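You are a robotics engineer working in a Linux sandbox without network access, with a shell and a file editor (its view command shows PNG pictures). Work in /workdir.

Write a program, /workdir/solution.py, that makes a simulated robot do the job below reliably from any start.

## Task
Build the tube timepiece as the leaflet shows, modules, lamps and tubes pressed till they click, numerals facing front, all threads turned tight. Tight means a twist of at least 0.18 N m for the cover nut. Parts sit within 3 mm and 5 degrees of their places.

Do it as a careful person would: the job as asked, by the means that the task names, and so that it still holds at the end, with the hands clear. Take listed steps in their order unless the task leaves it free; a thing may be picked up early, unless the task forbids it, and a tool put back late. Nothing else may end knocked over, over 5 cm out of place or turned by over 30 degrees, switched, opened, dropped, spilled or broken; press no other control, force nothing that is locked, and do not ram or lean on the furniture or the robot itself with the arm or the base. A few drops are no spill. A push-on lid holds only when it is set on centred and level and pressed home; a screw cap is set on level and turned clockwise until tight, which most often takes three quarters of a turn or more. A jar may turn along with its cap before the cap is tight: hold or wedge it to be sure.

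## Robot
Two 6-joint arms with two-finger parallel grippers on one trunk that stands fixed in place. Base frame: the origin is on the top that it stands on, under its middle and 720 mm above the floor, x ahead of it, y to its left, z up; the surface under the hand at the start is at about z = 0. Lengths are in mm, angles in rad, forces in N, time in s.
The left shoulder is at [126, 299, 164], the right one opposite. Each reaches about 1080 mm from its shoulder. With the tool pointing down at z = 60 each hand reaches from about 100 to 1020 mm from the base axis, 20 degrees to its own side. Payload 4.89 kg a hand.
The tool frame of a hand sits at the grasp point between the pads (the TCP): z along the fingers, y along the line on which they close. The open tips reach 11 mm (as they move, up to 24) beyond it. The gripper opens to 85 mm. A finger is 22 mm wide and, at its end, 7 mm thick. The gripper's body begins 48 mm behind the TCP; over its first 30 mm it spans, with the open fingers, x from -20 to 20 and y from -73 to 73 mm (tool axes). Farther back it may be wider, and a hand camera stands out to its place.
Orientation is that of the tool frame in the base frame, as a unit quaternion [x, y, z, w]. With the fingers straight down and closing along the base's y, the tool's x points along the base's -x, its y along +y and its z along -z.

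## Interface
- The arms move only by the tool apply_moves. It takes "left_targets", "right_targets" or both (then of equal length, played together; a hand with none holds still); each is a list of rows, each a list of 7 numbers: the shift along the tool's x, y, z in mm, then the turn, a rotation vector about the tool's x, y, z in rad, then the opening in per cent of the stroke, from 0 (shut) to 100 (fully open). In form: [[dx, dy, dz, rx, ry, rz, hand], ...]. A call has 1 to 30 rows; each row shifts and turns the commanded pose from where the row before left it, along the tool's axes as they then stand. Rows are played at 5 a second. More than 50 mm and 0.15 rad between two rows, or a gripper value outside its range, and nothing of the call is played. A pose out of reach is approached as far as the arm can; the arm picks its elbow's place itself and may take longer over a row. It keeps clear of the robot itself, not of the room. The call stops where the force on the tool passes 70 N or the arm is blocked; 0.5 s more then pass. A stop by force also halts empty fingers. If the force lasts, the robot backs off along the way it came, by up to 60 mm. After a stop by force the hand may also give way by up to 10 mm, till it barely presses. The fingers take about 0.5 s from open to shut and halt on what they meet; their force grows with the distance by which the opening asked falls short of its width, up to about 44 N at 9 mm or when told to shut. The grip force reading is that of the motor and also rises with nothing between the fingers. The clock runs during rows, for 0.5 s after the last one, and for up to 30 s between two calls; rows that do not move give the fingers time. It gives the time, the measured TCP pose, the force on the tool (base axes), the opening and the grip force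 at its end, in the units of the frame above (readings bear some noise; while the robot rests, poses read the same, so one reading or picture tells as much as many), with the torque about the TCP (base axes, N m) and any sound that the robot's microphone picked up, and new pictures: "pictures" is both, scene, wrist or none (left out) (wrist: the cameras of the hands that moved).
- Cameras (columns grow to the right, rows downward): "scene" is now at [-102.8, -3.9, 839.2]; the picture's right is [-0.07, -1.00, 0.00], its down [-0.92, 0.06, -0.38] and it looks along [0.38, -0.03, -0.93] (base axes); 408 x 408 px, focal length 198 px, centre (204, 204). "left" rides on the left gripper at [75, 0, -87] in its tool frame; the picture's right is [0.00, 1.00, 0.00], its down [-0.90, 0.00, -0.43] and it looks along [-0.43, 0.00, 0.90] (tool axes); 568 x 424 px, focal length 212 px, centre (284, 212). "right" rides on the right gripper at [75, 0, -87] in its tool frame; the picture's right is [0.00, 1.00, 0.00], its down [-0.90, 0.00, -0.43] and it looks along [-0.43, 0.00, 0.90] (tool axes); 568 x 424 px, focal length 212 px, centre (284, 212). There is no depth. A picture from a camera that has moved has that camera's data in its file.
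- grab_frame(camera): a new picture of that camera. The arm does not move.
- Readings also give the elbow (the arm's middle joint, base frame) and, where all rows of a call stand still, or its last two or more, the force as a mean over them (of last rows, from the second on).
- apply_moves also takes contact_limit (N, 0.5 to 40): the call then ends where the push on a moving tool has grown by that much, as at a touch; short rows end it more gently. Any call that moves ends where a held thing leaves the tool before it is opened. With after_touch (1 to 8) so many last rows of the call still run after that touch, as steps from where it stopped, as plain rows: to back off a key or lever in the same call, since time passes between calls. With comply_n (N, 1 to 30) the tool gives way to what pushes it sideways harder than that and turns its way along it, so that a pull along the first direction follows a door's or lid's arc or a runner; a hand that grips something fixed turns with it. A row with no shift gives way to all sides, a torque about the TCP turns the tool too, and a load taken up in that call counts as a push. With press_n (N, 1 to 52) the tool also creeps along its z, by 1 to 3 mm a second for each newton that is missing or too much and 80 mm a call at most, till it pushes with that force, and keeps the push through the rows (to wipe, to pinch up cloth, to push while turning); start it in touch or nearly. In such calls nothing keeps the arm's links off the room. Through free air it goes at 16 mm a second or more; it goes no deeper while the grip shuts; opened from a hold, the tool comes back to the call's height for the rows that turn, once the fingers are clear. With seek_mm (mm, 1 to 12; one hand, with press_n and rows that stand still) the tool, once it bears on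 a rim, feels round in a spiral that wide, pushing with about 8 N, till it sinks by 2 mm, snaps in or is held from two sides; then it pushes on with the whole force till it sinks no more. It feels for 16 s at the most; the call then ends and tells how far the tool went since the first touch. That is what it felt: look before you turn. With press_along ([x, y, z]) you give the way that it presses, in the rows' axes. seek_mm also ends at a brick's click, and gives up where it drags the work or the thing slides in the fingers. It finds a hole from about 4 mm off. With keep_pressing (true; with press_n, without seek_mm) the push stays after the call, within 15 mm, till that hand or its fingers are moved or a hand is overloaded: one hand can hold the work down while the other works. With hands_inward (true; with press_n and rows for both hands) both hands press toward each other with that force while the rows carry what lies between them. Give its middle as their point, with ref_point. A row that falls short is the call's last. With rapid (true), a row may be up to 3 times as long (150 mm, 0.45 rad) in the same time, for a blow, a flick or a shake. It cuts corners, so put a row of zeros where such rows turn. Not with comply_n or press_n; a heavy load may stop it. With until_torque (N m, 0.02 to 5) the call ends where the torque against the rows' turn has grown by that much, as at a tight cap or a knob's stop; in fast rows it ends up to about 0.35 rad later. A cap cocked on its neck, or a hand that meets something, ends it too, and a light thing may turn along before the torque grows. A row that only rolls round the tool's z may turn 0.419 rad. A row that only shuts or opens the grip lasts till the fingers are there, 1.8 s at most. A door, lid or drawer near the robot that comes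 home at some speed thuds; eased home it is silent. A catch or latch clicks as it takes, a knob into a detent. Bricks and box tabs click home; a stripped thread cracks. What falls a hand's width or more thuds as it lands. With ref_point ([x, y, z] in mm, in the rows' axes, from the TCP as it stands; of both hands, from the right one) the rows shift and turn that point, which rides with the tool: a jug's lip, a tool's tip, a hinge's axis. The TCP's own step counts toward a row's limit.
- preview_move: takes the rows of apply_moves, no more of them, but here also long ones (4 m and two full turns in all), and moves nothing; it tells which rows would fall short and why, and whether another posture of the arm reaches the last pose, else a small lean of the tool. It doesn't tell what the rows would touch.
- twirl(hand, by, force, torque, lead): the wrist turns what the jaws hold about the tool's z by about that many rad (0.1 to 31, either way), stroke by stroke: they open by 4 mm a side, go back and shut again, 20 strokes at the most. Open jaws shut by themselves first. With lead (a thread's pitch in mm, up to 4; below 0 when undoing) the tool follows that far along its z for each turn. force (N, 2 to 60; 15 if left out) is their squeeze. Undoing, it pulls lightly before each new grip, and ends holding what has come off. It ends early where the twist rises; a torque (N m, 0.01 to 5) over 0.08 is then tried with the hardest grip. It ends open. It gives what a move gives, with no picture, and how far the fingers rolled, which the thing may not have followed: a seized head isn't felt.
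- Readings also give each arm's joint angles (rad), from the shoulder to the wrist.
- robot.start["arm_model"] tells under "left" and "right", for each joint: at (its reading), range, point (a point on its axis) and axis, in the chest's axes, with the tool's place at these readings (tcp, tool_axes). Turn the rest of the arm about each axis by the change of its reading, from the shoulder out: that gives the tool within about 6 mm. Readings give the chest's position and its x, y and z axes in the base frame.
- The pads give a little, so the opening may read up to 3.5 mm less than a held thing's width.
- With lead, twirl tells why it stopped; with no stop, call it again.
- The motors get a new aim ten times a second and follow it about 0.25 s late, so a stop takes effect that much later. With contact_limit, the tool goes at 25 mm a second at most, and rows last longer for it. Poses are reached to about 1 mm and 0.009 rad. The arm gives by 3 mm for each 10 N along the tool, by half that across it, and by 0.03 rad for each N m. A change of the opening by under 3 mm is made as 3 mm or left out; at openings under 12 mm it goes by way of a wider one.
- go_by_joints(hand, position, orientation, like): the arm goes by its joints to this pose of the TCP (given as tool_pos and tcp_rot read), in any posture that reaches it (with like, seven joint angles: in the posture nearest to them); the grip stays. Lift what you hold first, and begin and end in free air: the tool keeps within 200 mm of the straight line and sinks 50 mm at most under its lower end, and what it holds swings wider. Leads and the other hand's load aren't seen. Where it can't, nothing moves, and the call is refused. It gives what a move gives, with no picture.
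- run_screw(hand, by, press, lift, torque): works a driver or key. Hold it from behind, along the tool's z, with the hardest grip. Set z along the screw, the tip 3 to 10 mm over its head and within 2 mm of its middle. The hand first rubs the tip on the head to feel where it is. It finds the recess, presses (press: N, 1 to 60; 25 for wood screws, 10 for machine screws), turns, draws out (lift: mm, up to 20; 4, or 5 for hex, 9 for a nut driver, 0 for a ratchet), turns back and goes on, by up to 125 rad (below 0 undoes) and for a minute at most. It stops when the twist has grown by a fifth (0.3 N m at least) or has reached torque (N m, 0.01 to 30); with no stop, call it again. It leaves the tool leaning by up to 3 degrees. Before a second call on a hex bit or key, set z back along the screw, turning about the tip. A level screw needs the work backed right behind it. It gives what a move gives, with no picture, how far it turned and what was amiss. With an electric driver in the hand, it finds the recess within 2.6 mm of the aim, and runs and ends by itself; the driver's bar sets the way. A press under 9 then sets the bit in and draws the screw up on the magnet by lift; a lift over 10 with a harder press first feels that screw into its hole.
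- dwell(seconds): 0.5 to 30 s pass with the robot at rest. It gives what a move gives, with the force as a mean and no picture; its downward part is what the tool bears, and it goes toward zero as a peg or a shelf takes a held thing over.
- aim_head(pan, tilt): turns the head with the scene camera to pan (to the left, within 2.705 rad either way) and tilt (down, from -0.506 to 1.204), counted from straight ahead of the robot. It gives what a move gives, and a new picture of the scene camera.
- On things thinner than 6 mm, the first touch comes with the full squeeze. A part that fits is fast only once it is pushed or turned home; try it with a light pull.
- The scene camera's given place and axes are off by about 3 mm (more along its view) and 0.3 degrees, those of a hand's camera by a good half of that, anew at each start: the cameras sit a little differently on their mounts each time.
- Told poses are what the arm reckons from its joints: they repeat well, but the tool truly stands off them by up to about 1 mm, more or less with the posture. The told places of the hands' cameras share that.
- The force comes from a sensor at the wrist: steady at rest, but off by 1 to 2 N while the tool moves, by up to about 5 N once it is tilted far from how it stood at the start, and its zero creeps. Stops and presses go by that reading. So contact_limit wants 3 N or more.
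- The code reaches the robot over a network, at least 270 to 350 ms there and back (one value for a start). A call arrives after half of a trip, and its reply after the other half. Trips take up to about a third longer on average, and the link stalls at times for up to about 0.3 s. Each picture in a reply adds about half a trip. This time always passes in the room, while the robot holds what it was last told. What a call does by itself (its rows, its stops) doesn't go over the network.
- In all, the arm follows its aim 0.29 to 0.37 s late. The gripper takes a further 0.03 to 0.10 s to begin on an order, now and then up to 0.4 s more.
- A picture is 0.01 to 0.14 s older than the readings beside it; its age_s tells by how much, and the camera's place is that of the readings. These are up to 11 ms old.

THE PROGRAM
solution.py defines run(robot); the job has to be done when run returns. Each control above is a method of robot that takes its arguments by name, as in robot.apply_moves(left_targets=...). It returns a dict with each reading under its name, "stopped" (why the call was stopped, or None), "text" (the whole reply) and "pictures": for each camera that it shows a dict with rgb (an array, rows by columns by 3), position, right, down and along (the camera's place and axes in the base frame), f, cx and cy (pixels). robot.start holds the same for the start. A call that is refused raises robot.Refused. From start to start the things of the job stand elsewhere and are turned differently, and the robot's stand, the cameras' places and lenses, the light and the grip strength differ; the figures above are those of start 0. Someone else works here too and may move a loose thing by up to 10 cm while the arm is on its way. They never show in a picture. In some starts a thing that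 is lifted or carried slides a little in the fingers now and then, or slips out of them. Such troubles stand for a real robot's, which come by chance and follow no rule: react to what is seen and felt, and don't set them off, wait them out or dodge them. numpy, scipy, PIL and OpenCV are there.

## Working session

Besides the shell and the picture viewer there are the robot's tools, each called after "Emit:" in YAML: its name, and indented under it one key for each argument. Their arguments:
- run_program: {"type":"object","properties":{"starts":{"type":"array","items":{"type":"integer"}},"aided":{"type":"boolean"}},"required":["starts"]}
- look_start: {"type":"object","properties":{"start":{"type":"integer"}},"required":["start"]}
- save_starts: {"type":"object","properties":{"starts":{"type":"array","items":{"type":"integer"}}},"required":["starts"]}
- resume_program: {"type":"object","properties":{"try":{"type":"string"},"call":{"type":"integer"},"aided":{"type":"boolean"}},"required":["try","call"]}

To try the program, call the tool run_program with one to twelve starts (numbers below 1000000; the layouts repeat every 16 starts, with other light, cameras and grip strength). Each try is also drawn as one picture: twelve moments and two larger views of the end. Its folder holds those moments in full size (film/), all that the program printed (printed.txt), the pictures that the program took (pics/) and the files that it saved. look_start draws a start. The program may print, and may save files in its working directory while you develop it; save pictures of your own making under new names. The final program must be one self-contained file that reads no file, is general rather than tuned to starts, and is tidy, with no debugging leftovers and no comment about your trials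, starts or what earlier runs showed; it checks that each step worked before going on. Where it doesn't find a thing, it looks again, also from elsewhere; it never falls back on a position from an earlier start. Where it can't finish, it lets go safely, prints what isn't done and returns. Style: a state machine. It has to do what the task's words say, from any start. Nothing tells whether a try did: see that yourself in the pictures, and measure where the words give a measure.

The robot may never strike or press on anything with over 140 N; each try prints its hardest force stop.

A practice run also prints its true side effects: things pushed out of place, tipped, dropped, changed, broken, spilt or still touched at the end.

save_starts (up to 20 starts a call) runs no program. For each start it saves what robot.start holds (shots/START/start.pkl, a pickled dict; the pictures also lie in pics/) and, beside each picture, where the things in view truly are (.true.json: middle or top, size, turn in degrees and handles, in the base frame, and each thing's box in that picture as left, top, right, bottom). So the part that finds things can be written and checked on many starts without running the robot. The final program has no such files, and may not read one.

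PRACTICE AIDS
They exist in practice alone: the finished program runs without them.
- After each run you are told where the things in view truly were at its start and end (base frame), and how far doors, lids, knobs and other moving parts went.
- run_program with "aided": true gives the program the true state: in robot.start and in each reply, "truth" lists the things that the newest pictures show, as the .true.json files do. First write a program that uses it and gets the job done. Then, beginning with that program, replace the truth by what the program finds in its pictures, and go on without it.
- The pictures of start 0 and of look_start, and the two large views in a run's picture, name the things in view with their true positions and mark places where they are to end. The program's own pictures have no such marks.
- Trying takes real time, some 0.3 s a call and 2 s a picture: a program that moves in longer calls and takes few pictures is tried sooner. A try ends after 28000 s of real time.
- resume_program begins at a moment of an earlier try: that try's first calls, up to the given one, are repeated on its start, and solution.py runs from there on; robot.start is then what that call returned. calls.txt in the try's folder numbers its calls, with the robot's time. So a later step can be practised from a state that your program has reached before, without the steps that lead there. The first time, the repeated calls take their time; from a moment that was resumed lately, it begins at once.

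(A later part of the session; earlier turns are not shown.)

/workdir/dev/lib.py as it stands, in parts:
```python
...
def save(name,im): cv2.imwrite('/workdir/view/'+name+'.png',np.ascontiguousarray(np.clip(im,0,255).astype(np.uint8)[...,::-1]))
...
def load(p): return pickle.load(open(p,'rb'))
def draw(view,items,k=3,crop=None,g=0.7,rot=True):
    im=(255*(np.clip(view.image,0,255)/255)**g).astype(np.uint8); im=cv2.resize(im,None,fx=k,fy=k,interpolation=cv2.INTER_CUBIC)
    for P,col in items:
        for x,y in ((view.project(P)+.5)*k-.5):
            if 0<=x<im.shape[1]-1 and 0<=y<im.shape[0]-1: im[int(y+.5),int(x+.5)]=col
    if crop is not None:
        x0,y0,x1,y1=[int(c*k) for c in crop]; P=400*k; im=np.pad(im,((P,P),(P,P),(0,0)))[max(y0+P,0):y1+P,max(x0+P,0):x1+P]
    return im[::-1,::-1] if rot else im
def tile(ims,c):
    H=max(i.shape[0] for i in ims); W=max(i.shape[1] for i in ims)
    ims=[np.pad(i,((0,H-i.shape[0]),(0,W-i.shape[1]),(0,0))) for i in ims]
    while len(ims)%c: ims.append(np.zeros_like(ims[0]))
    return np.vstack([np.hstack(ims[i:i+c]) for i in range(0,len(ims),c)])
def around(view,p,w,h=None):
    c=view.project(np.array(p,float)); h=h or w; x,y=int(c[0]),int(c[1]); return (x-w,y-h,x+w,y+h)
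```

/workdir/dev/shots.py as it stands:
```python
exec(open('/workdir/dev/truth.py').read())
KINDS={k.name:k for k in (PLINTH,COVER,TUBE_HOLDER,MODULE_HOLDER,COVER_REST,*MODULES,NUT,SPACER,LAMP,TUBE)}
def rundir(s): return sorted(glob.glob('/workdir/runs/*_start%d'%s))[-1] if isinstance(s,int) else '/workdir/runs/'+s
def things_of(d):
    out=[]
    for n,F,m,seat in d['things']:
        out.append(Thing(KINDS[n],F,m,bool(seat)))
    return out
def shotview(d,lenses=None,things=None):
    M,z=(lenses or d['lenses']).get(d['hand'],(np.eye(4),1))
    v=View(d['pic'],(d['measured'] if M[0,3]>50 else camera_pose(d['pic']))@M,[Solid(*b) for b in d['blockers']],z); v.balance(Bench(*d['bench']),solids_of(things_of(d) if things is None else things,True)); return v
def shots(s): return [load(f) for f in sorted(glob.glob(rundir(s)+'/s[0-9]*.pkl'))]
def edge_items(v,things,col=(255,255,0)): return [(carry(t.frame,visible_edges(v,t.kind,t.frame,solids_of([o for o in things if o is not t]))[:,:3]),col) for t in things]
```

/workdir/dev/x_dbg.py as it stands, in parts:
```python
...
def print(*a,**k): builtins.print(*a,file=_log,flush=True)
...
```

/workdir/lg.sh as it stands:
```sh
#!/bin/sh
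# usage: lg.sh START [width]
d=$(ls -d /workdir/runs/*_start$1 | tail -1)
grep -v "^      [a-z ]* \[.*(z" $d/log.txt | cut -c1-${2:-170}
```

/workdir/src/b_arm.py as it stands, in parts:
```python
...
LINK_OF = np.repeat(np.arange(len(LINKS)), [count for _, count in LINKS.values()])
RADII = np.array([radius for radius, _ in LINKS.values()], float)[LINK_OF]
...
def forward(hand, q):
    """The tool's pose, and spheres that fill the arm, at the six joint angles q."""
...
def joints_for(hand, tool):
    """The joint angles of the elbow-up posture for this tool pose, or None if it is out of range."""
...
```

```bash
cd /workdir && cat > dev/c5.py <<'E'
__name__='x'; exec(open('/workdir/dev/c4.py').read())
from scipy.optimize import least_squares
def prep(L):
    T=np.array([t for _,t,*_ in L]); S=np.array([forward('right',joints_for('right',t))[1] for t in T]); return np.array([l[0] for l in L],float),T,S
Bo,BT,BS=prep(B); Fo,FT,FS=prep(F[::2])
def segd(P,a,b):
    u=b-a; s=np.clip(((P-a)*u).sum(-1)/(u*u).sum(-1),0,1); return np.linalg.norm(P-a-s[...,None]*u,axis=-1)
names='kn_y kn_z kn_r f_y f_z f_r f_op cam_x cam_z cam_r g_r g_z m_x0 m_x1 m_r ft_r ft_z foot_r foot_z'.split()
p0=np.array([50,-50,23,35,0,11,0.3,80,-100,20,40,-85,-50,-130,20,45,40,75,64.])
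sc=np.array([10,10,8,15,10,5,.4,5,5,5,5,10,20,20,10,15,20,8,15])
def clear(p,o,T,S,parts=False):
    P=dict(zip(names,p)); n=len(o); loc=[];rad=[]
    for s in np.linspace(-1,1,5): loc.append(np.tile([0,s*P['kn_y'],P['kn_z']],(n,1))); rad.append(P['kn_r'])
    for s in (-1,1):
        tip=np.c_[0*o,s*(P['f_y']+P['f_op']*(o-60)),P['f_z']+0*o]; loc+=[tip,(tip+[0,s*P['kn_y'],P['kn_z']])/2]; rad+=[P['f_r']]*2
        loc.append(np.tile([P['cam_x'],s*10,P['cam_z']],(n,1))); rad.append(P['cam_r'])
    for z in np.linspace(-262,P['g_z'],7): loc.append(np.tile([0,0,z],(n,1))); rad.append(P['g_r'])
    H=np.einsum('nij,knj->nki',T[:,:3,:3],np.array(loc))+T[:,None,:3,3]; HR=np.array(rad)
    A=np.concatenate([S[:,LINK_OF<8],H],1); AR=np.r_[RADII[LINK_OF<8],HR]; AL=np.r_[LINK_OF[LINK_OF<8],np.full(len(HR),8)]
    r={}
    for i,first in ((0,5),(1,5),(2,5),(3,6),(4,8),(5,8)):
        e=S[:,LINK_OF==i]; a,b=e[:,:1].copy(),e[:,-1:].copy(); R=RADII[LINK_OF==i][0]
        if i==0: R=P['foot_r']; b[...,2]=P['foot_z']
        r[N[i]]=(segd(A[:,AL>=first],a,b)-AR[AL>=first]-R).min(1)
    for i in range(6):
        e=O[LINK_OF==i]; a,b=e[0].copy(),e[-1].copy(); R=RADII[LINK_OF==i][0]
        if i==0: R=P['foot_r']; b[2]=P['foot_z']
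        r['L'+N[i]]=(segd(A,a,b)-AR-R).min(1)
    r['mast']=(segd(A,np.array([P['m_x0'],0,90]),np.array([P['m_x1'],0,800]))-AR-P['m_r']).min(1)
    r['mfoot']=(segd(A,0*Z,P['ft_z']*Z)-AR-P['ft_r']).min(1)
    return r if parts else np.min(list(r.values()),0)
def res(p): return np.r_[(clear(p,Bo,BT,BS)-30)/3,np.minimum(clear(p,Fo,FT,FS)-30,0)/3,(p-p0)/sc]
p=least_squares(res,p0,loss='soft_l1',x_scale=sc,diff_step=None).x
print(dict(zip(names,p.round(1).tolist())))
r=clear(p,Bo,BT,BS,True); K=list(r); M=np.array([r[k] for k in K]); rf=clear(p,Fo,FT,FS,True)
for i,k in enumerate(K):
    v=np.sort(M[i][M.argmin(0)==i]).astype(int)
    if len(v): print(k,len(v),np.percentile(v,[0,10,50,90,100]),'free',np.sort(rf[k])[:5].astype(int))
E
python3 dev/c5.py
```

```text
Counter({"the arm would meet the robot's body": 195, 'the arm would meet the other arm': 16}) 3060
{'kn_y': 79.8, 'kn_z': -102.4, 'kn_r': -16.6, 'f_y': 36.0, 'f_z': 5.5, 'f_r': 6.6, 'f_op': 0.5, 'cam_x': 84.3, 'cam_z': -96.2, 'cam_r': 2.8, 'g_r': 37.0, 'g_z': -93.1, 'm_x0': -0.9, 'm_x1': -199.1, 'm_r': 1.0, 'ft_r': 23.6, 'ft_z': 59.1, 'foot_r': 75.2, 'foot_z': 71.9}
foot 1 [27. 27. 27. 27. 27.] free [27 30 31 35 37]
column 1 [27. 27. 27. 27. 27.] free [30 30 32 35 36]
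shoulder 88 [13.  24.7 31.  35.3 39. ] free [ 3 10 18 22 24]
fore 1 [51. 51. 51. 51. 51.] free [37 37 37 37 38]
Lfoot 7 [20.  24.2 32.  44.2 55. ] free [28 29 29 32 33]
Lcolumn 15 [ 8.  18.4 26.  35.8 62. ] free [12 15 18 20 21]
Lupper 1 [6. 6. 6. 6. 6.] free [19 26 39 40 43]
mast 79 [20. 25. 30. 35. 62.] free [18 23 25 25 26]
mfoot 18 [22.  24.7 30.  34.9 40. ] free [21 29 30 31 32]
```

```bash
cd /workdir && grep -A14 -m1 "locate\].*tube" runs/040_start22/log.txt | cut -c1-110; grep -c "mark" runs/040_start22/log.txt; ./lg.sh 22 130 | grep -B12 -A14 -m1 "jams" | grep -v "shot\|miss" | cut -c1-110
```

```text
[locate] t 1212.7 call 571 cpu 0.0 tube [222.93 409.3    7.  ] y-89 t0 m0.66
   shot 85 right t 1220.4 [197. 313. 124.] yaw 75 lean 27
      mark 0.00 at -89
   shot 86 right t 1223.3 [197. 313. 124.] yaw 75 lean 27
      mark 0.04 at -29
   shot 87 right t 1231.8 [233. 427. 167.] yaw -120 lean 0
      mark 0.00 at -89
   shot 88 right t 1239.0 [261. 344. 143.] yaw 120 lean 15
      mark 0.00 at -89
   shot 89 right t 1246.5 [233. 427. 167.] yaw -120 lean 0
      mark 0.00 at -89
   shot 90 right t 1252.3 [271. 409. 156.] yaw 180 lean 3
      mark 0.00 at -89
[read_tube] t 1252.3 call 588 cpu 2.4 tube [222.93 409.3    7.  ] y-89 t0 m0.66
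read_tube: the mark on the tube does not show
70
      stroke 300 height 4.9 [-0.5  1.3  6.1] 0.02
      stroke 300 height 4.1 [-0.4  1.9  5.9] 0.03
      stroke 300 height 3.9 [-0.5  0.7  3.4] 0.01
      stroke 300 height 3.9 [0.2 1.4 3.4] 0.01
      stroke 300 height 3.7 [-0.2  1.2  3.6] 0.01
      ! apply_moves 406 stopped in row 6 (left hand): the torque grew by the amount asked; the commanded pose 
      twist -0.08 height 3.2
      twist 0.15 height 3.1
      twist 0.20 height 3.1
      twist 0.28 height 3.1
      twist 0.34 height 3.1
[screw] t 899.4 call 410 cpu 0.2 
screw: the nut jams before it is down
[recover] t 899.4 call 410 cpu 0.0 
[back_out] t 909.5 call 416 cpu 0.0 
[plan] t 909.5 call 416 cpu 1.7 right seat 7 cost 29 lean 0/0 open 39
      hover 0.8119286245710196 [ 0.87 -0.21  0.  ] 1.7075472925031877e-06
[take] t 946.5 call 426 cpu 0.0 
      ! apply_moves 427 stopped in row 2 (right hand): the torque grew by the amount asked; the commanded pose
      twist -0.31 height 3.2
[screw] t 947.7 call 427 cpu 0.0 
screw: the nut jams before it is down
[recover] t 947.7 call 427 cpu 0.0 
[back_out] t 955.9 call 433 cpu 0.0 
[plan] t 955.9 call 433 cpu 1.7 right seat 7 cost 26 lean 0/0 open 39
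```

```bash
cd /workdir && ./lg.sh 22 130 | grep -B26 -m1 "jams" | grep -v "shot\|twist\|stroke" | cut -c1-120;  ./lg.sh 22 130 | grep -A70 -m1 "jams" | grep "twist\|check" | tr '\n' ' ' | tr -s ' '; echo; for s in 16 17 18 19 20 23 27 30; do grep -B1 "^\[screw" runs/040_start$s/log.txt | grep twist | tr '\n' ' ' | tr -s ' '; done; cat > /tmp/a.py <<'E'
exec(open('/workdir/dev/lib.py').read()); exec(open('/workdir/dev/shots.py').read())
ims=[]
for i in (85,87,88):
    d=load('/workdir/runs/040_start22/s%03d.pkl'%i); v=shotview(d); print(v.eye)
    ims.append(draw(v,[],4,around(v,(223,409,25),60)))
save('a',tile(ims,3))
E
python3 /tmp/a.py
```

```text
      load 0.62 [-0.46 -0.15  0.08] [ 0.  -0.1  0. ] gap 25.6
      miss 0.48 [178.59  45.84  -0.8 ] -105.14
      peck 0 touch 8.9 height 8.8 [-0.3  1.2  5.8] [] [-3.19 -0.73]
      TRUE cover nut off(tool) [-0.1 -0.1 -1.5] dyaw -90 tilt 0/0
      load 0.63 [-0.71 -0.16  0.11] [ 0.  -0.1  0. ] gap 25.6
      miss 0.46 [178.44  45.97  -1.06] -105.17
      TRUE cover nut off(tool) [-0.1 -0.1 -1.5] dyaw -90 tilt 0/0
      load 0.63 [-0.75 -0.12  0.11] [ 0.  -0.1 -0. ] gap 25.6
      miss 0.41 [178.44  46.08  -1.28] -105.14
      peck 1 touch 6.8 height 6.7 [-0.2  1.9  5.7] [] [-0.16  0.13]
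      ! apply_moves 406 stopped in row 6 (left hand): the torque grew by the amount asked; the commanded pose is now the
[screw] t 899.4 call 410 cpu 0.2 
screw: the nut jams before it is down
 twist -0.31 height 3.2 twist -0.01 height 3.1 twist 0.34 height 3.1 twist -0.15 height 2.9 twist 0.19 height 2.8 twist 0.28 height 2.8 twist 0.34 height 2.8 twist -0.21 height 2.6 twist 0.30 height 2.5 twist -0.15 height 2.7 twist 0.25 height 2.7 twist 0.29 height 2.6 twist -0.16 height 2.6 twist 0.22 height 2.6 twist 0.25 height 2.4 twist 0.36 height 2.3 
 twist 0.34 height 0.6 twist 0.33 height 0.4  twist 0.36 height 0.5 twist 0.31 height -0.4  twist 0.32 height 1.1 twist 0.31 height -0.3  twist 0.35 height 0.9 twist 0.31 height -0.5  twist 0.31 height -1.4 twist 0.31 height 0.4  twist 0.31 height 2.4 twist 0.35 height 0.1  twist 0.29 height 0.9 twist 0.34 height -2.5  twist 0.30 height -0.3 twist 0.33 height 1.2 [170.45 213.08 164.69]
[270.35 490.27 250.61]
[307.37 262.95 204.57]
```

View /workdir/view/a.png

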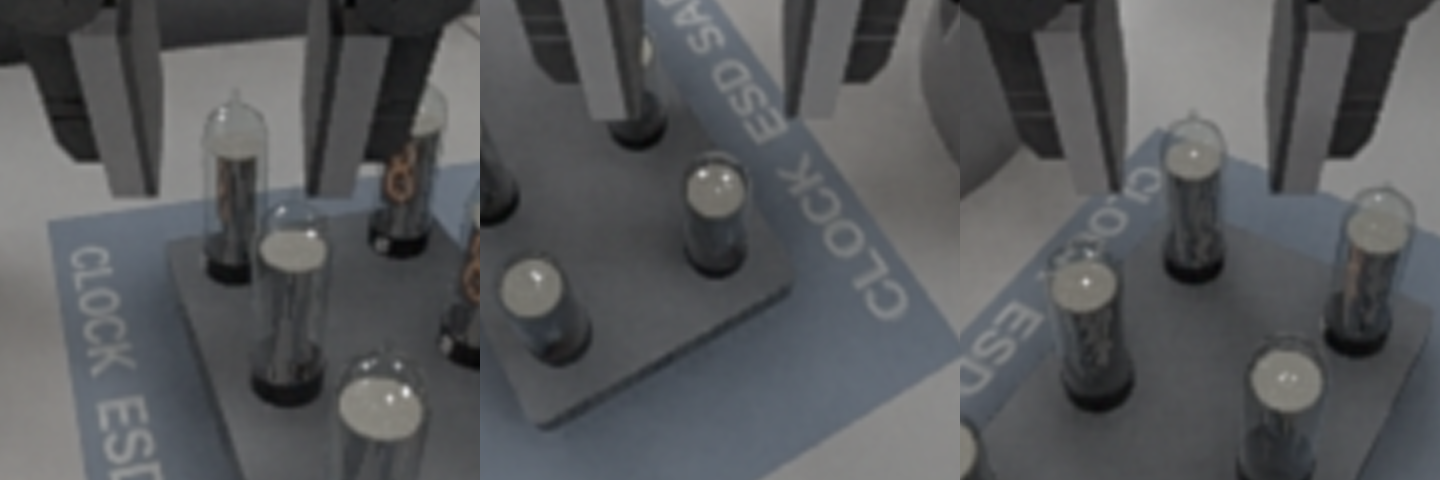

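```bash
cd /workdir && grep -A5 "held thing left" runs/040_start25/log.txt | cut -c1-100 | grep shot; grep -A9 "held thing left" runs/040_start29/log.txt | cut -c1-140 | grep "shot\|locate\|spacer \["; cat > /tmp/a.py <<'E'
exec(open('/workdir/dev/lib.py').read()); exec(open('/workdir/dev/shots.py').read())
ims=[]
L=[l for l in open('/workdir/runs/040_start25/log.txt').read().split('held thing left')[2].split('\n') if 'shot' in l][:2]
for l in L:
    d=load('/workdir/runs/040_start25/s%03d.pkl'%int(l.split()[1])); v=shotview(d); print(l,[t for t in d['truth'] if t['name']=='clock cover'])
    ims.append(draw(v,[],2,around(v,(281,-68,28),190,160)))
save('a',tile(ims,2))
E
python3 /tmp/a.py
```

```text
   shot 46 left t 507.5 [246. -84. 139.] yaw 15 lean 0
   shot 47 left t 516.8 [259. -79. 139.] yaw -150 lean 0
   shot 48 left t 522.0 [283. -68.  78.] yaw -150 lean 1
   shot 42 right t 486.8 [ 353. -350.  139.] yaw 90 lean 0
      spacer [ 324. -359.    6.] 0.86(z7 t90 y121) 0.84(z-0 t0 y0)
   shot 43 right t 491.6 [ 324. -363.   70.] yaw 90 lean 1
   shot 44 right t 498.2 [ 320. -359.   70.] yaw -15 lean 1
      spacer [ 324. -359.    6.] 0.85(z7 t90 y28) 0.68(z-0 t0 y0)
[locate] t 498.2 call 218 cpu 0.6 spacer [ 320.92 -355.38    6.6 ] y28 t90 m0.85
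   shot 46 left t 507.5 [246. -84. 139.] yaw 15 lean 0 [{'name': 'clock cover', 'centre': [281.0, -68.0, 28.0], 'size': [262.0, 38.0, 4.0], 'yaw': 17.0, 'tilt': 11, 'foot_top_z': [4.0, 51.0]}]
   shot 47 left t 516.8 [259. -79. 139.] yaw -150 lean 0 [{'name': 'clock cover', 'centre': [281.0, -68.0, 28.0], 'size': [262.0, 38.0, 4.0], 'yaw': 17.0, 'tilt': 11, 'foot_top_z': [4.0, 51.0]}]
```

View /workdir/view/a.png

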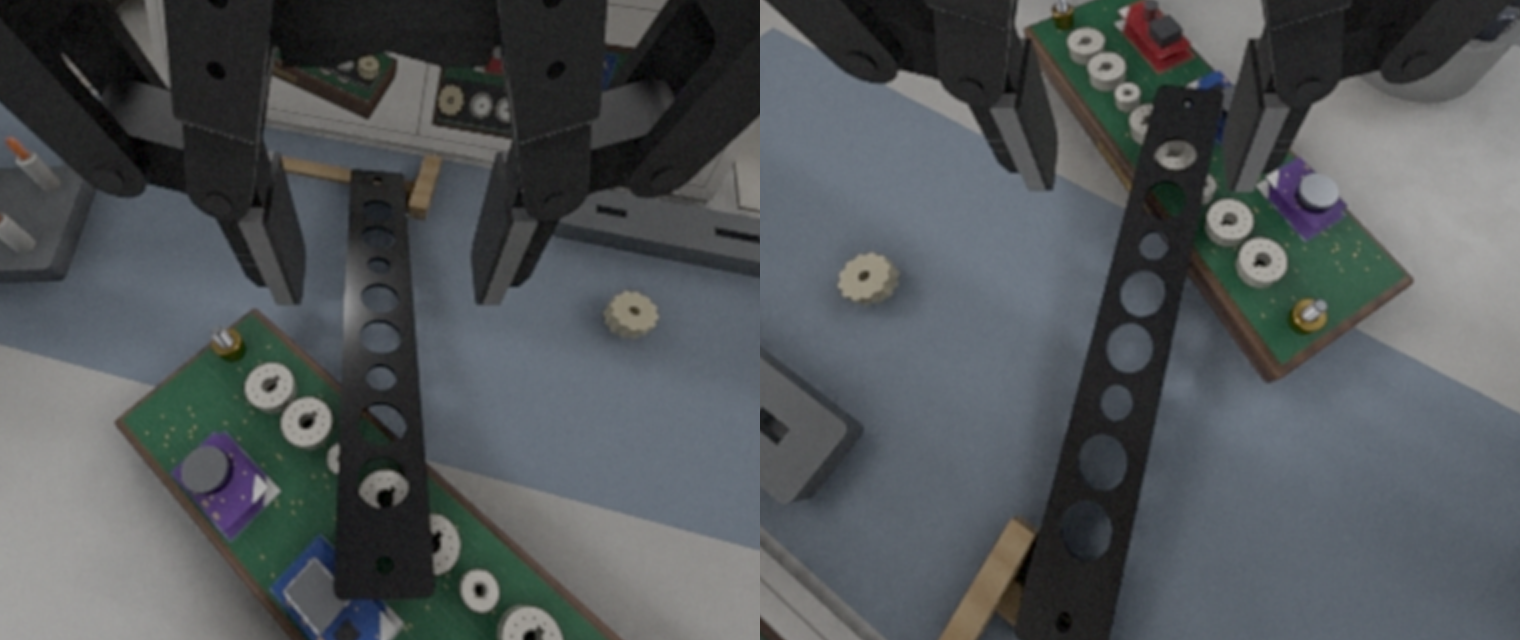

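```bash
cd /workdir && ls && wc -l src/*.py && cat mk.sh && ls dev bak runs | head -150
```

```text
bak
dev
lg.sh
mk.sh
pics
runs
shots
sm.sh
solution.py
src
start0
view
    77 src/a_head.py
    84 src/b_arm.py
   212 src/c_space.py
   144 src/d_body.py
   274 src/e_see.py
   149 src/f_kit.py
   221 src/g_find.py
   121 src/h_grasp.py
    90 src/i_chart.py
   140 src/j_cell.py
   515 src/k_build.py
  2027 total
#!/bin/sh
# usage: mk.sh [experiment.py]  -> solution.py from the library parts and an experiment
cd /workdir && cat src/[a-z]_*.py "$@" > solution.py
bak:
c7
src_28_1549

dev:
base.py
c1.py
c2.py
c3.py
c4.py
c5.py
d1.py
d2.py
e1.py
e10.py
e11.py
e12.py
e13.py
e14.py
e15.py
e16.py
e17.py
e18.py
e19.py
e2.py
e20.py
e21.py
e22.py
e23.py
e3.py
e30.py
e31.py
e32.py
e4.py
e5.py
e6.py
e7.py
e8.py
e9.py
ed.py
f1.py
g1.py
g2.py
g3.py
g4.py
g5.py
geo.py
gfit.py
h1.py
h2.py
k1.py
kin0.py
layouts.py
lib.py
m1.py
oldprims.py
p1.py
prevfit.py
rs.py
shots.py
show.py
t1.py
t2.py
t3.py
t4.py
t5.py
t6.py
t7.py
t8.py
truth.py
vs.py
x_body.py
x_dbg.py
x_rig.py

runs:
002_start1
003_start0
004_start0
005_start0
005_start1
005_start2
005_start3
005_start4
005_start5
005_start6
005_start7
006_start10
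006_start11
006_start12
006_start13
006_start14
006_start15
006_start8
006_start9
007_start0
008_start0
009_start9
010_start0
011_start0
012_start8
013_start0
014_start0
015_start0
016_start0
017_start0
018_start0
019_start0
020_start0
021_start0
022_start0
023_start0
024_start0
025_start0
026_start0
027_start0
028_start0
029_start0
030_start0
031_start0
032_start8
033_start0
033_start10
033_start2
033_start8
034_start16
034_start17
034_start18
034_start19
034_start20
034_start21
034_start22
034_start23
035_start16
035_start25
036_start16
036_start25
037_start16
037_start19
037_start21
037_start25
038_start21
038_start9
039_start21
039_start9
040_start16
040_start17
040_start18
040_start19
040_start20
```

```bash
cd /workdir && cat src/a_head.py src/b_arm.py src/c_space.py
```

```text
"""Builds the tube timepiece: modules, spacers, cover, nuts, lamps and tubes, in the leaflet's order.

Lengths are in mm. A pose is a 4 x 4 matrix in the base frame. One arm works at a time while the
other stands upright. Every part is measured with the hand camera before it is taken, measured again
in the hand against the plinth, set in by touch, and checked before the next one is begun.
"""
import itertools
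import re
from collections import Counter
from dataclasses import dataclass, field, replace
from functools import cached_property

import cv2
import numpy as np
from scipy import ndimage
from scipy.spatial.transform import Rotation

HANDS = ('right', 'left')
X, Y, Z = np.eye(3)


# ---------------------------------------------------------------- poses

def pose(position=(0, 0, 0), rotation=np.eye(3)):
    result = np.eye(4)
    result[:3, :3], result[:3, 3] = rotation, position
    return result


def turn(axis, degrees):
    return pose(rotation=Rotation.from_rotvec(np.multiply(axis, np.radians(degrees))).as_matrix())


def upright(x, y, z=0.0, yaw=0.0):
    return pose((x, y, z)) @ turn(Z, yaw)


def shifted(frame, offset):
    return pose(offset) @ frame


def inverse(frame):
    return np.linalg.inv(frame)


def carry(frame, points):
    return np.asarray(points, float) @ frame[:3, :3].T + frame[:3, 3]


def yaw_of(frame):
    return np.degrees(np.arctan2(frame[1, 0] - frame[0, 1], frame[0, 0] + frame[1, 1]))


def lean_of(frame):
    return np.degrees(np.arccos(np.clip(frame[2, 2], -1, 1)))


def wrap(degrees, period=360):
    return (degrees + period / 2) % period - period / 2


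def angle_between(a, b):
    return np.degrees(np.arccos(np.clip((np.trace(a[:3, :3].T @ b[:3, :3]) - 1) / 2, -1, 1)))


def distance(a, b):
    return np.linalg.norm(a[:3, 3] - b[:3, 3])


def straight(start, goal, step, degrees=8.0):
    count = max(1, int(np.ceil(distance(start, goal) / step)), int(np.ceil(angle_between(start, goal) / degrees)))
    spin = Rotation.from_matrix(goal[:3, :3] @ start[:3, :3].T).as_rotvec()
    return [pose(start[:3, 3] + s * (goal[:3, 3] - start[:3, 3]),
                 Rotation.from_rotvec(s * spin).as_matrix() @ start[:3, :3]) for s in np.arange(1, count + 1) / count]


DOWN = turn(Y, 180)


# ---------------------------------------------------------------- the arms' geometry

SHOULDER = np.array([60.0, -420.0, 164.0])
CAMERA = np.array([75.0, 0.0, -87.0])
MIRROR = {'right': np.diag([1.0, 1, 1, 1]), 'left': np.diag([1.0, -1, 1, 1])}
JOINT_LOW = np.array([-2.9, -1.55, 0.25, -1.05, 0.3, -3.0])
JOINT_HIGH = np.array([2.9, 1.85, 2.76, 4.6, 2.84, 3.0])
PARKED = np.array([1.57, 0.0, 0.6, 3.5, 1.57, 0.0])
LINKS = {'foot': (75, 2), 'column': (60, 3), 'shoulder': (60, 3), 'upper': (50, 10), 'elbow': (55, 3),
         'fore': (38, 11), 'wrist1': (40, 4), 'wrist2': (40, 4), 'gripper': (40, 6), 'knuckles': (23, 5),
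         'pads': (11, 3), 'camera': (20, 2)}
LINK_OF = np.repeat(np.arange(len(LINKS)), [count for _, count in LINKS.values()])
RADII = np.array([radius for radius, _ in LINKS.values()], float)[LINK_OF]
ALONG = np.concatenate([np.linspace(0, 1, count) for _, count in LINKS.values()])[:, None]
MAY_MEET = np.array([5, 5, 5, 6, 8, 8, 99, 99, 99, 99, 99, 99])[LINK_OF][:, None] <= LINK_OF
MAST = np.vstack([[[0, 0, 0, 45], [0, 0, 40, 45], [-110, 0, 840, 70]],
                  np.linspace([-50, 0, 90, 20], [-130, 0, 800, 20], 24)])


def forward(hand, q):
    """The tool's pose, and spheres that fill the arm, at the six joint angles q."""
    ahead = np.array([np.cos(q[0]), np.sin(q[0]), 0])
    side = np.array([-ahead[1], ahead[0], 0])
    pitch = q[1] + q[2] - q[3] + np.pi / 2
    upper, fore, wrist, level = (np.sin(a) * ahead + np.cos(a) * Z
                                 for a in (q[1], q[1] + q[2], pitch, pitch + np.pi / 2))
    shoulder = SHOULDER + 138 * side
    elbow = shoulder + 425 * upper - 131 * side
    first = elbow + 392 * fore
    second = first + 127 * side
    third = second + 100 * wrist
    z = level * np.sin(q[4]) + side * np.cos(q[4])
    x = (side * np.sin(q[4]) - level * np.cos(q[4])) * np.sin(q[5]) - wrist * np.cos(q[5])
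    y = (side * np.sin(q[4]) - level * np.cos(q[4])) * np.cos(q[5]) + wrist * np.sin(q[5])
    tcp = third + 242 * z
    ends = np.array([
        (SHOULDER - 164 * Z, SHOULDER - 100 * Z), (SHOULDER - 100 * Z, SHOULDER + 20 * Z),
        (shoulder - 100 * side, shoulder + 20 * side), (shoulder, shoulder + 400 * upper),
        (elbow + 20 * side, elbow + 140 * side), (elbow, first), (first - 20 * side, second),
        (second - 20 * wrist, third), (third - 20 * z, tcp - 85 * z),
        (tcp - 50 * (z + y), tcp - 50 * (z - y)), (tcp + 10 * z - 18 * y, tcp + 10 * z + 18 * y),
        (tcp + 80 * x - 100 * z - 10 * y, tcp + 80 * x - 100 * z + 10 * y)])[LINK_OF]
    mirror = MIRROR[hand]
    spheres = (ends[:, 0] + ALONG * (ends[:, 1] - ends[:, 0])) @ mirror[:3, :3]
    return mirror @ pose(tcp, np.column_stack([x, y, z])) @ mirror, spheres


def joints_for(hand, tool):
    """The joint angles of the elbow-up posture for this tool pose, or None if it is out of range."""
    tool = MIRROR[hand] @ tool @ MIRROR[hand]
    x, z = tool[:3, 0], tool[:3, 2]
    third = tool[:3, 3] - 242 * z - SHOULDER
    radius = np.hypot(third[0], third[1])
    if radius < 150:
        return None
    heading = wrap(np.arctan2(third[1], third[0]) - np.arcsin(134 / radius), 2 * np.pi)
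    ahead = np.array([np.cos(heading), np.sin(heading), 0])
    side = np.array([-ahead[1], ahead[0], 0])
    swing = np.arccos(np.clip(z @ side, -1, 1))
    pitch = np.arctan2(z @ ahead, z[2]) - np.pi / 2
    wrist = np.sin(pitch) * ahead + np.cos(pitch) * Z
    level = np.cos(pitch) * ahead - np.sin(pitch) * Z
    first = third - 100 * wrist
    cosine = ((first @ ahead) ** 2 + first[2] ** 2 - 425 ** 2 - 392 ** 2) / (2 * 425 * 392)
    if abs(cosine) > 1:
        return None
    bend = np.arccos(cosine)
    lift = np.arctan2(first @ ahead, first[2]) - np.arctan2(392 * np.sin(bend), 425 + 392 * cosine)
    roll = np.arctan2(x @ (side * np.sin(swing) - level * np.cos(swing)), -x @ wrist)
    q = np.array([heading, lift, bend, (lift + bend + np.pi / 2 - pitch + 1.3) % (2 * np.pi) - 1.3, swing, roll])
    return q if np.all((q >= JOINT_LOW) & (q <= JOINT_HIGH)) else None


def gaps(a, b):
    return np.sqrt(np.maximum((a * a).sum(1)[:, None] + (b * b).sum(1) - 2 * a @ b.T, 0))


def self_clearance(spheres, others):
    """How much room an arm has beyond what the robot keeps from itself."""
    return min((gaps(spheres, spheres) - RADII[:, None] - RADII)[MAY_MEET].min() - 30,
               (gaps(spheres, others) - RADII[:, None] - RADII).min() - 35,
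               (gaps(spheres, MAST[:, :3]) - RADII[:, None] - MAST[:, 3]).min() - 20)


def tip_reach(opening):
    """How far the fingertips stand beyond the tool's origin at this opening."""
    return np.sqrt(57.5 ** 2 - (opening / 2 - 5.5) ** 2) - 33


def lattice(*axes):
    return np.stack(np.meshgrid(*axes, indexing='ij'), axis=-1).reshape(-1, len(axes)).astype(float)


FINGER = np.vstack([lattice((-11, -4, 4, 11), (0, 7.5), (0, -7, -14)),
                    lattice((-11, -4, 4, 11), (0, 7, 14), (-20, -29, -38)),
                    lattice((-19, -10, 0, 10, 19), (0, 10, 20, 31), (-46, -58))])


def finger_points(opening):
    finger = FINGER + (0, opening / 2, tip_reach(opening))
    return np.vstack([finger, finger * (1, -1, 1)])


# ---------------------------------------------------------------- the bench and what stands on it

@dataclass
class Solid:
    """A box or, with a radius, a cylinder. Bores are round holes through it: place along x and radius."""
    frame: np.ndarray
    half: tuple
    radius: float = 0.0
    colour: str = 'any'
    bores: tuple = ()
    edged: bool = True

    def moved(self, frame):
        return replace(self, frame=frame @ self.frame)

    def points(self):
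        spans = [np.linspace(-h, h, max(2, int(h / 6) + 2)) for h in self.half]
        points = lattice(*spans)
        if self.radius:
            points[:, :2] *= self.radius / np.maximum(np.hypot(*points[:, :2].T), self.radius)[:, None]
        return carry(self.frame, points)

    def corners(self):
        return carry(self.frame, (DRUM if self.radius else CUBE) * self.half)


CUBE = lattice((1, -1), (1, -1), (1, -1))
DRUM = np.array([(np.cos(angle), np.sin(angle), z) for z in (1, -1) for angle in np.arange(16) * np.pi / 8])


def block(x, y, length, width, bottom, top, colour='any', **more):
    return Solid(pose((x, y, (bottom + top) / 2)), (length / 2, width / 2, (top - bottom) / 2), 0, colour, **more)


def cylinder(x, y, radius, bottom, top, colour='any', **more):
    return Solid(pose((x, y, (bottom + top) / 2)), (radius, radius, (top - bottom) / 2), radius, colour, **more)


class Clutter:
    """Distances from points to a set of solids."""

    def __init__(self, solids, hollow=False):
        solids = list(solids) or [block(0, 0, 1, 1, -100, -99)]
        frames = np.array([inverse(solid.frame) for solid in solids])
        self.axes, self.offsets = frames[:, :3, :3].transpose(0, 2, 1), frames[:, None, :3, 3]
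        self.radii = np.array([solid.radius for solid in solids])[:, None]
        self.half = np.array([solid.half for solid in solids])[:, None]
        self.bores = [(index, *bore) for index, solid in enumerate(solids) for bore in solid.bores] if hollow else []

    def distances(self, points):
        local = points @ self.axes + self.offsets
        beyond = np.abs(local) - self.half
        x, y = beyond[..., 0] + self.radii, beyond[..., 1] + self.radii
        side = np.hypot(np.maximum(x, 0), np.maximum(y, 0)) + np.minimum(np.maximum(x, y), 0) - self.radii
        for index, place, radius in self.bores:
            side[index] = np.maximum(side[index], radius - np.hypot(local[index, :, 0] - place, local[index, :, 1]))
        z = beyond[..., 2]
        return (np.hypot(np.maximum(side, 0), np.maximum(z, 0)) + np.minimum(np.maximum(side, z), 0)).min(0)


MAT_DEPTH, MAT_LENGTH = 218, 900


@dataclass
class Bench:
    """The bench, told by the far and left edges of the kit's mat. Leaflets stand behind the mat."""
    far: float
    left: float

    def clearance(self, points, radii):
        x, y, z = (points + np.outer(radii, (1, 1, -1))).T
        lean = 5 + 0.5 * np.maximum(points[:, 2] - radii / 4, 0)
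        beside_leaflet = np.abs(points[:, 1] - self.left + 520) > 170 - radii
        behind = np.maximum(self.far + np.where(beside_leaflet, np.minimum(lean, 40), lean) - x, z - 275)
        over_neighbour = np.minimum(np.minimum(z - 230, self.far - 50 - x), self.left + 230 - y)
        return min(behind.min(), np.maximum(self.left + 135 - y, over_neighbour).min())

    def holds(self, points, margin=0):
        """Which points lie over the part of the bench that belongs to this kit."""
        x, y = points[..., 0], points[..., 1]
        return ((x > -40 - margin) & (x < self.far + 15 + margin)
                & (y > self.left - MAT_LENGTH - 130 - margin) & (y < self.left + 120 + margin))

    def on_mat(self, points):
        return ((np.abs(points[..., 0] - self.far + MAT_DEPTH / 2) < MAT_DEPTH / 2)
                & (np.abs(points[..., 1] - self.left + MAT_LENGTH / 2) < MAT_LENGTH / 2))


class Planner:
    """Tells whether a pose is free for one arm and finds ways between poses."""
    LOW_LINKS = LINK_OF >= list(LINKS).index('wrist1')
    BULK = LOW_LINKS & (LINK_OF != list(LINKS).index('pads'))

    def __init__(self, hand, other_joints, bench, solids, floor=0.0):
        self.hand, self.bench, self.clutter, self.floor = hand, bench, Clutter(solids), floor
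        self.others = forward(HANDS[hand == 'right'], other_joints)[1]

    def room(self, tool, opening, load=None):
        """The arm's room from the robot itself, and the hand's room from everything else."""
        q = joints_for(self.hand, tool)
        if q is None:
            return -99.0, -99.0
        spheres = forward(self.hand, q)[1]
        own = self_clearance(spheres, self.others)
        if own < -20:
            return own, -99.0
        points = carry(tool, finger_points(opening) if load is None else np.vstack([finger_points(opening), load]))
        radii = np.concatenate([RADII[self.BULK] + 8, np.zeros(len(points))])
        near = np.vstack([spheres[self.BULK], points])
        things = (np.minimum(self.clutter.distances(near), near[:, 2] - self.floor) - radii).min()
        walls = min(self.bench.clearance(spheres, RADII), self.bench.clearance(points, np.zeros(len(points))))
        return own, min(things, walls)

    def sees(self, tool, target):
        """Whether the line from the hand's camera to the target is clear of the robot and of tall things."""
        ray = np.linspace(target, carry(tool, CAMERA), 30)[1:]
        spheres = forward(self.hand, joints_for(self.hand, tool))[1]
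        behind = LINK_OF < list(LINKS).index('wrist1')
        robot = np.vstack([np.column_stack([spheres, RADII])[behind], np.column_stack([self.others, RADII]), MAST])
        return (gaps(ray, robot[:, :3]) - robot[:, 3]).min() > 14 and self.clutter.distances(ray[3:]).min() > 4

    def sweep(self, start, goal):
        """Poses along the straight way through joint space; near the bench at evenly changing height."""
        first, last = joints_for(self.hand, start), joints_for(self.hand, goal)
        count = max(2, int(distance(start, goal) / 46), int(angle_between(start, goal) / 8))
        while True:
            path = [forward(self.hand, q)[0] for q in np.linspace(first, last, count)]
            if max(start[2, 3], goal[2, 3]) < 400:
                for tool, height in zip(path, np.linspace(start[2, 3], goal[2, 3], count)):
                    tool[2, 3] = height
            if all(distance(a, b) < 46 and angle_between(a, b) < 8 for a, b in zip(path, path[1:])):
                return path
            count += 1 + count // 8

    def route(self, start, goal, opening, load=None):
        """A free path of poses from start to goal, as low and as direct as may be, or None."""
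        ends = [(end, self.room(end, opening, load)) for end in (start, goal)]

        def free(tool):
            wanted = np.min([np.add(room, -1 + max(distance(tool, end) - 25, 0) / 3) for end, room in ends], axis=0)
            return np.all(np.array(self.room(tool, opening, load)) >= np.clip(wanted, (-15, -20), (12, 14)))

        def leg(a, b):
            if not (free(a) and free(b)):
                return None
            path = self.sweep(a, b)
            halves = [straight(p, q, 23)[0] for p, q in zip(path, path[1:])]
            if not all(free(tool) for tool in path[::4] + path + halves):
                return None
            jumps = np.diff([joints_for(self.hand, tool) for tool in path], axis=0)
            return [*path[1:], b] if np.abs(jumps).max() < 0.45 else None

        def raised(tool, height):
            return shifted(tool, max(height - tool[2, 3], 0) * Z)

        for height in (0, 110, 135, 160, 200):
            stops = [start, raised(start, height), raised(goal, height), goal]
            legs = [leg(a, b) for a, b in zip(stops, stops[1:]) if not np.allclose(a, b)]
            if all(legs):
                return sum(legs, [])
        return self.explore(start, goal, leg, [raised(end, 170) for end in (start, goal)])

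    def escape(self, start, opening, load=None):
        """The shortest straight way from a cramped pose to a free one on which the room never shrinks."""
        if min(self.room(start, opening, load)) < 0:
            for step in sorted(lattice(range(-320, 81, 40), range(-320, 321, 40), (40, 80, 120)), key=np.linalg.norm):
                if min(self.room(shifted(start, step), opening, load)) > 15:
                    path = straight(start, shifted(start, step), 25)
                    rooms = [min(*self.room(tool, opening, load), 15) for tool in [start, *path]]
                    if np.all(rooms > np.maximum.accumulate(rooms) - 3):
                        return path
        return []

    def explore(self, start, goal, leg, stops):
        """Grows ways from both ends through ever more distant stops until two of them meet."""
        first, last = joints_for(self.hand, start), joints_for(self.hand, goal)
        if first is None or last is None:
            return None
        chance, sides = np.random.default_rng(0), ([[start]], [[goal]])
        for spread in np.linspace(0.2, 1.2, 250):
            q = first + chance.random() * (last - first) + spread * chance.normal(size=6) * (1, .6, .7, .5, .3, .5)
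            stop = stops.pop() if stops else forward(self.hand, np.clip(q, JOINT_LOW + 0.1, JOINT_HIGH - 0.1))[0]
            ways = []
            for side in sides:
                near = sorted(side, key=lambda way: 10 * len(way) + distance(way[-1], stop))[:4]
                ways.append(next((way + path for way in near if (path := leg(way[-1], stop))), None))
                if ways[-1]:
                    side.append(ways[-1])
            if all(ways):
                return ways[0][1:] + ways[1][-2::-1]
        return None
```

```bash
cd /workdir && cat src/d_body.py
```

```text
# ---------------------------------------------------------------- moving the robot

class Trouble(Exception):
    """A step did not go as it should; the state machine decides how to go on."""


def told_pose(reply, hand):
    return pose(reply[hand + '_tool_pos'], Rotation.from_quat(reply[hand + '_tcp_rot']).as_matrix())


def on_grid(tool):
    """The nearest pose that the arm can take: it moves in steps of 1 mm and half a degree."""
    result = pose(np.round(tool[:3, 3]), tool[:3, :3])
    if lean_of(tool @ DOWN) < 0.3:
        result[:3, :3] = (turn(Z, np.round(2 * yaw_of(tool @ DOWN)) / 2) @ DOWN)[:3, :3]
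    return result


class Arm:
    """One arm. It keeps track of the pose that it was last told to take."""
    GIVE = 0.35

    def __init__(self, robot, hand):
        self.robot, self.hand, self.reply = robot, hand, robot.start
        self.aim = self.measured
        self.opening = min(self.gap, 85.0)
        self.heard = []

    @property
    def measured(self):
        return told_pose(self.reply, self.hand)

    @property
    def joints(self):
        return np.delete(self.reply[self.hand + '_joint angles'], 2)

    @property
    def gap(self):
        return self.reply[self.hand + '_finger_gap']

    @property
    def force(self):
        return np.array(self.reply[self.hand + '_ft_force'])

    @property
    def twist(self):
        return self.reply[self.hand + '_torque'][2]

    @property
    def clicked(self):
        """Whether the last that was heard is a part snapping in, and not one popping out."""
        return self.heard[-1:] == ['snap']

    def rows(self, path):
        rows = []
        for start, goal in zip([self.aim, *path], path):
            step = inverse(start) @ goal
            spin = Rotation.from_matrix(step[:3, :3]).as_rotvec()
            rows.append([*step[:3, 3].tolist(), *spin.tolist(), float(min(self.opening / 0.85, 100))])
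        return {self.hand + '_targets': rows}

    def play(self, path, **options):
        """Plays the poses as rows. Returns why the arm stopped short, or None."""
        for first in range(0, len(path), 30):
            batch = path[first:first + 30]
            self.reply = self.robot.apply_moves(**self.rows(batch), **options)
            self.heard += re.findall('snap|pop', ' '.join(re.findall('heard: (.*)', self.reply['text'])))
            stop = self.reply['stopped']
            if stop and 'measured one' in stop:
                self.aim = self.measured
            elif stop:
                self.aim = self.nearest([self.aim, *batch])
            else:
                self.aim = batch[-1]
            if stop:
                return stop
        return None

    def nearest(self, path):
        fine = [tool for a, b in zip(path, path[1:]) for tool in [a, *straight(a, b, 0.25, 0.25)]]
        measured = self.measured
        return min(fine, key=lambda tool: distance(tool, measured) + angle_between(tool, measured))

    def near_aim(self, tolerance):
        return distance(self.aim, self.measured) < tolerance and angle_between(self.aim, self.measured) < tolerance / 2

    def follow(self, path):
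        """Goes along a path through free air and makes sure that it got there."""
        stop = self.play(path)
        if not stop and not self.near_aim(3):
            print('      lag',(self.measured-self.aim)[:3,3],angle_between(self.aim,self.measured),len(path))
            stop = self.rest(2)
        if not stop and not self.near_aim(3) and self.near_aim(15):
            print('      off',(self.measured-self.aim)[:3,3],angle_between(self.aim,self.measured))
            self.settle(self.aim)
        if stop or not self.near_aim(3):
            self.aim = self.measured
            raise Trouble(f'the {self.hand} arm stopped short: {stop or "it was held back"}')

    def line(self, goal, step=40.0):
        self.follow(straight(self.aim, goal, step))

    def rest(self, rows=1, **options):
        return self.play([self.aim] * rows, **options)

    def grip(self, opening):
        self.opening = opening
        self.rest()
        return self.gap

    def feel(self, goal, force=4.0, step=1.5):
        """Moves straight toward the goal until it touches. Returns whether it touched."""
        return bool(self.play(straight(self.aim, goal, step), contact_limit=force))

    def press(self, force, rows=5, **options):
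        """Pushes straight down and keeps the push."""
        along = (-self.aim[2, :3]).tolist()
        self.rest(rows, press_n=force, press_along=along, **options)
        drift = self.measured[:3, 3] - self.GIVE * max(self.force[2], 0) * Z - self.aim[:3, 3]
        self.aim = shifted(self.aim, drift if 'seek_mm' in options else drift * Z)

    def ease(self):
        """Takes the push off without leaving the touch."""
        self.play([shifted(self.aim, (self.measured - self.aim)[2, 3] * Z)] * 2)

    def settle(self, tool):
        """Takes a nearby pose as an absolute aim, which ends any doubt about the pose last told."""
        q = joints_for(self.hand, tool)
        try:
            self.reply = self.robot.go_by_joints(
                hand=self.hand, position=tool[:3, 3].tolist(), like=np.insert(q, 2, 0).tolist(),
                orientation=Rotation.from_matrix(tool[:3, :3]).as_quat().tolist())
            self.aim = self.measured if self.reply['stopped'] else tool
        except self.robot.Refused:
            self.line(tool)

    def accepts(self, path):
        """Whether the robot itself finds every pose of this path in reach."""
        try:
            return 'every row is in reach' in self.robot.preview_move(**self.rows(path))['text']
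        except self.robot.Refused:
            return False
```

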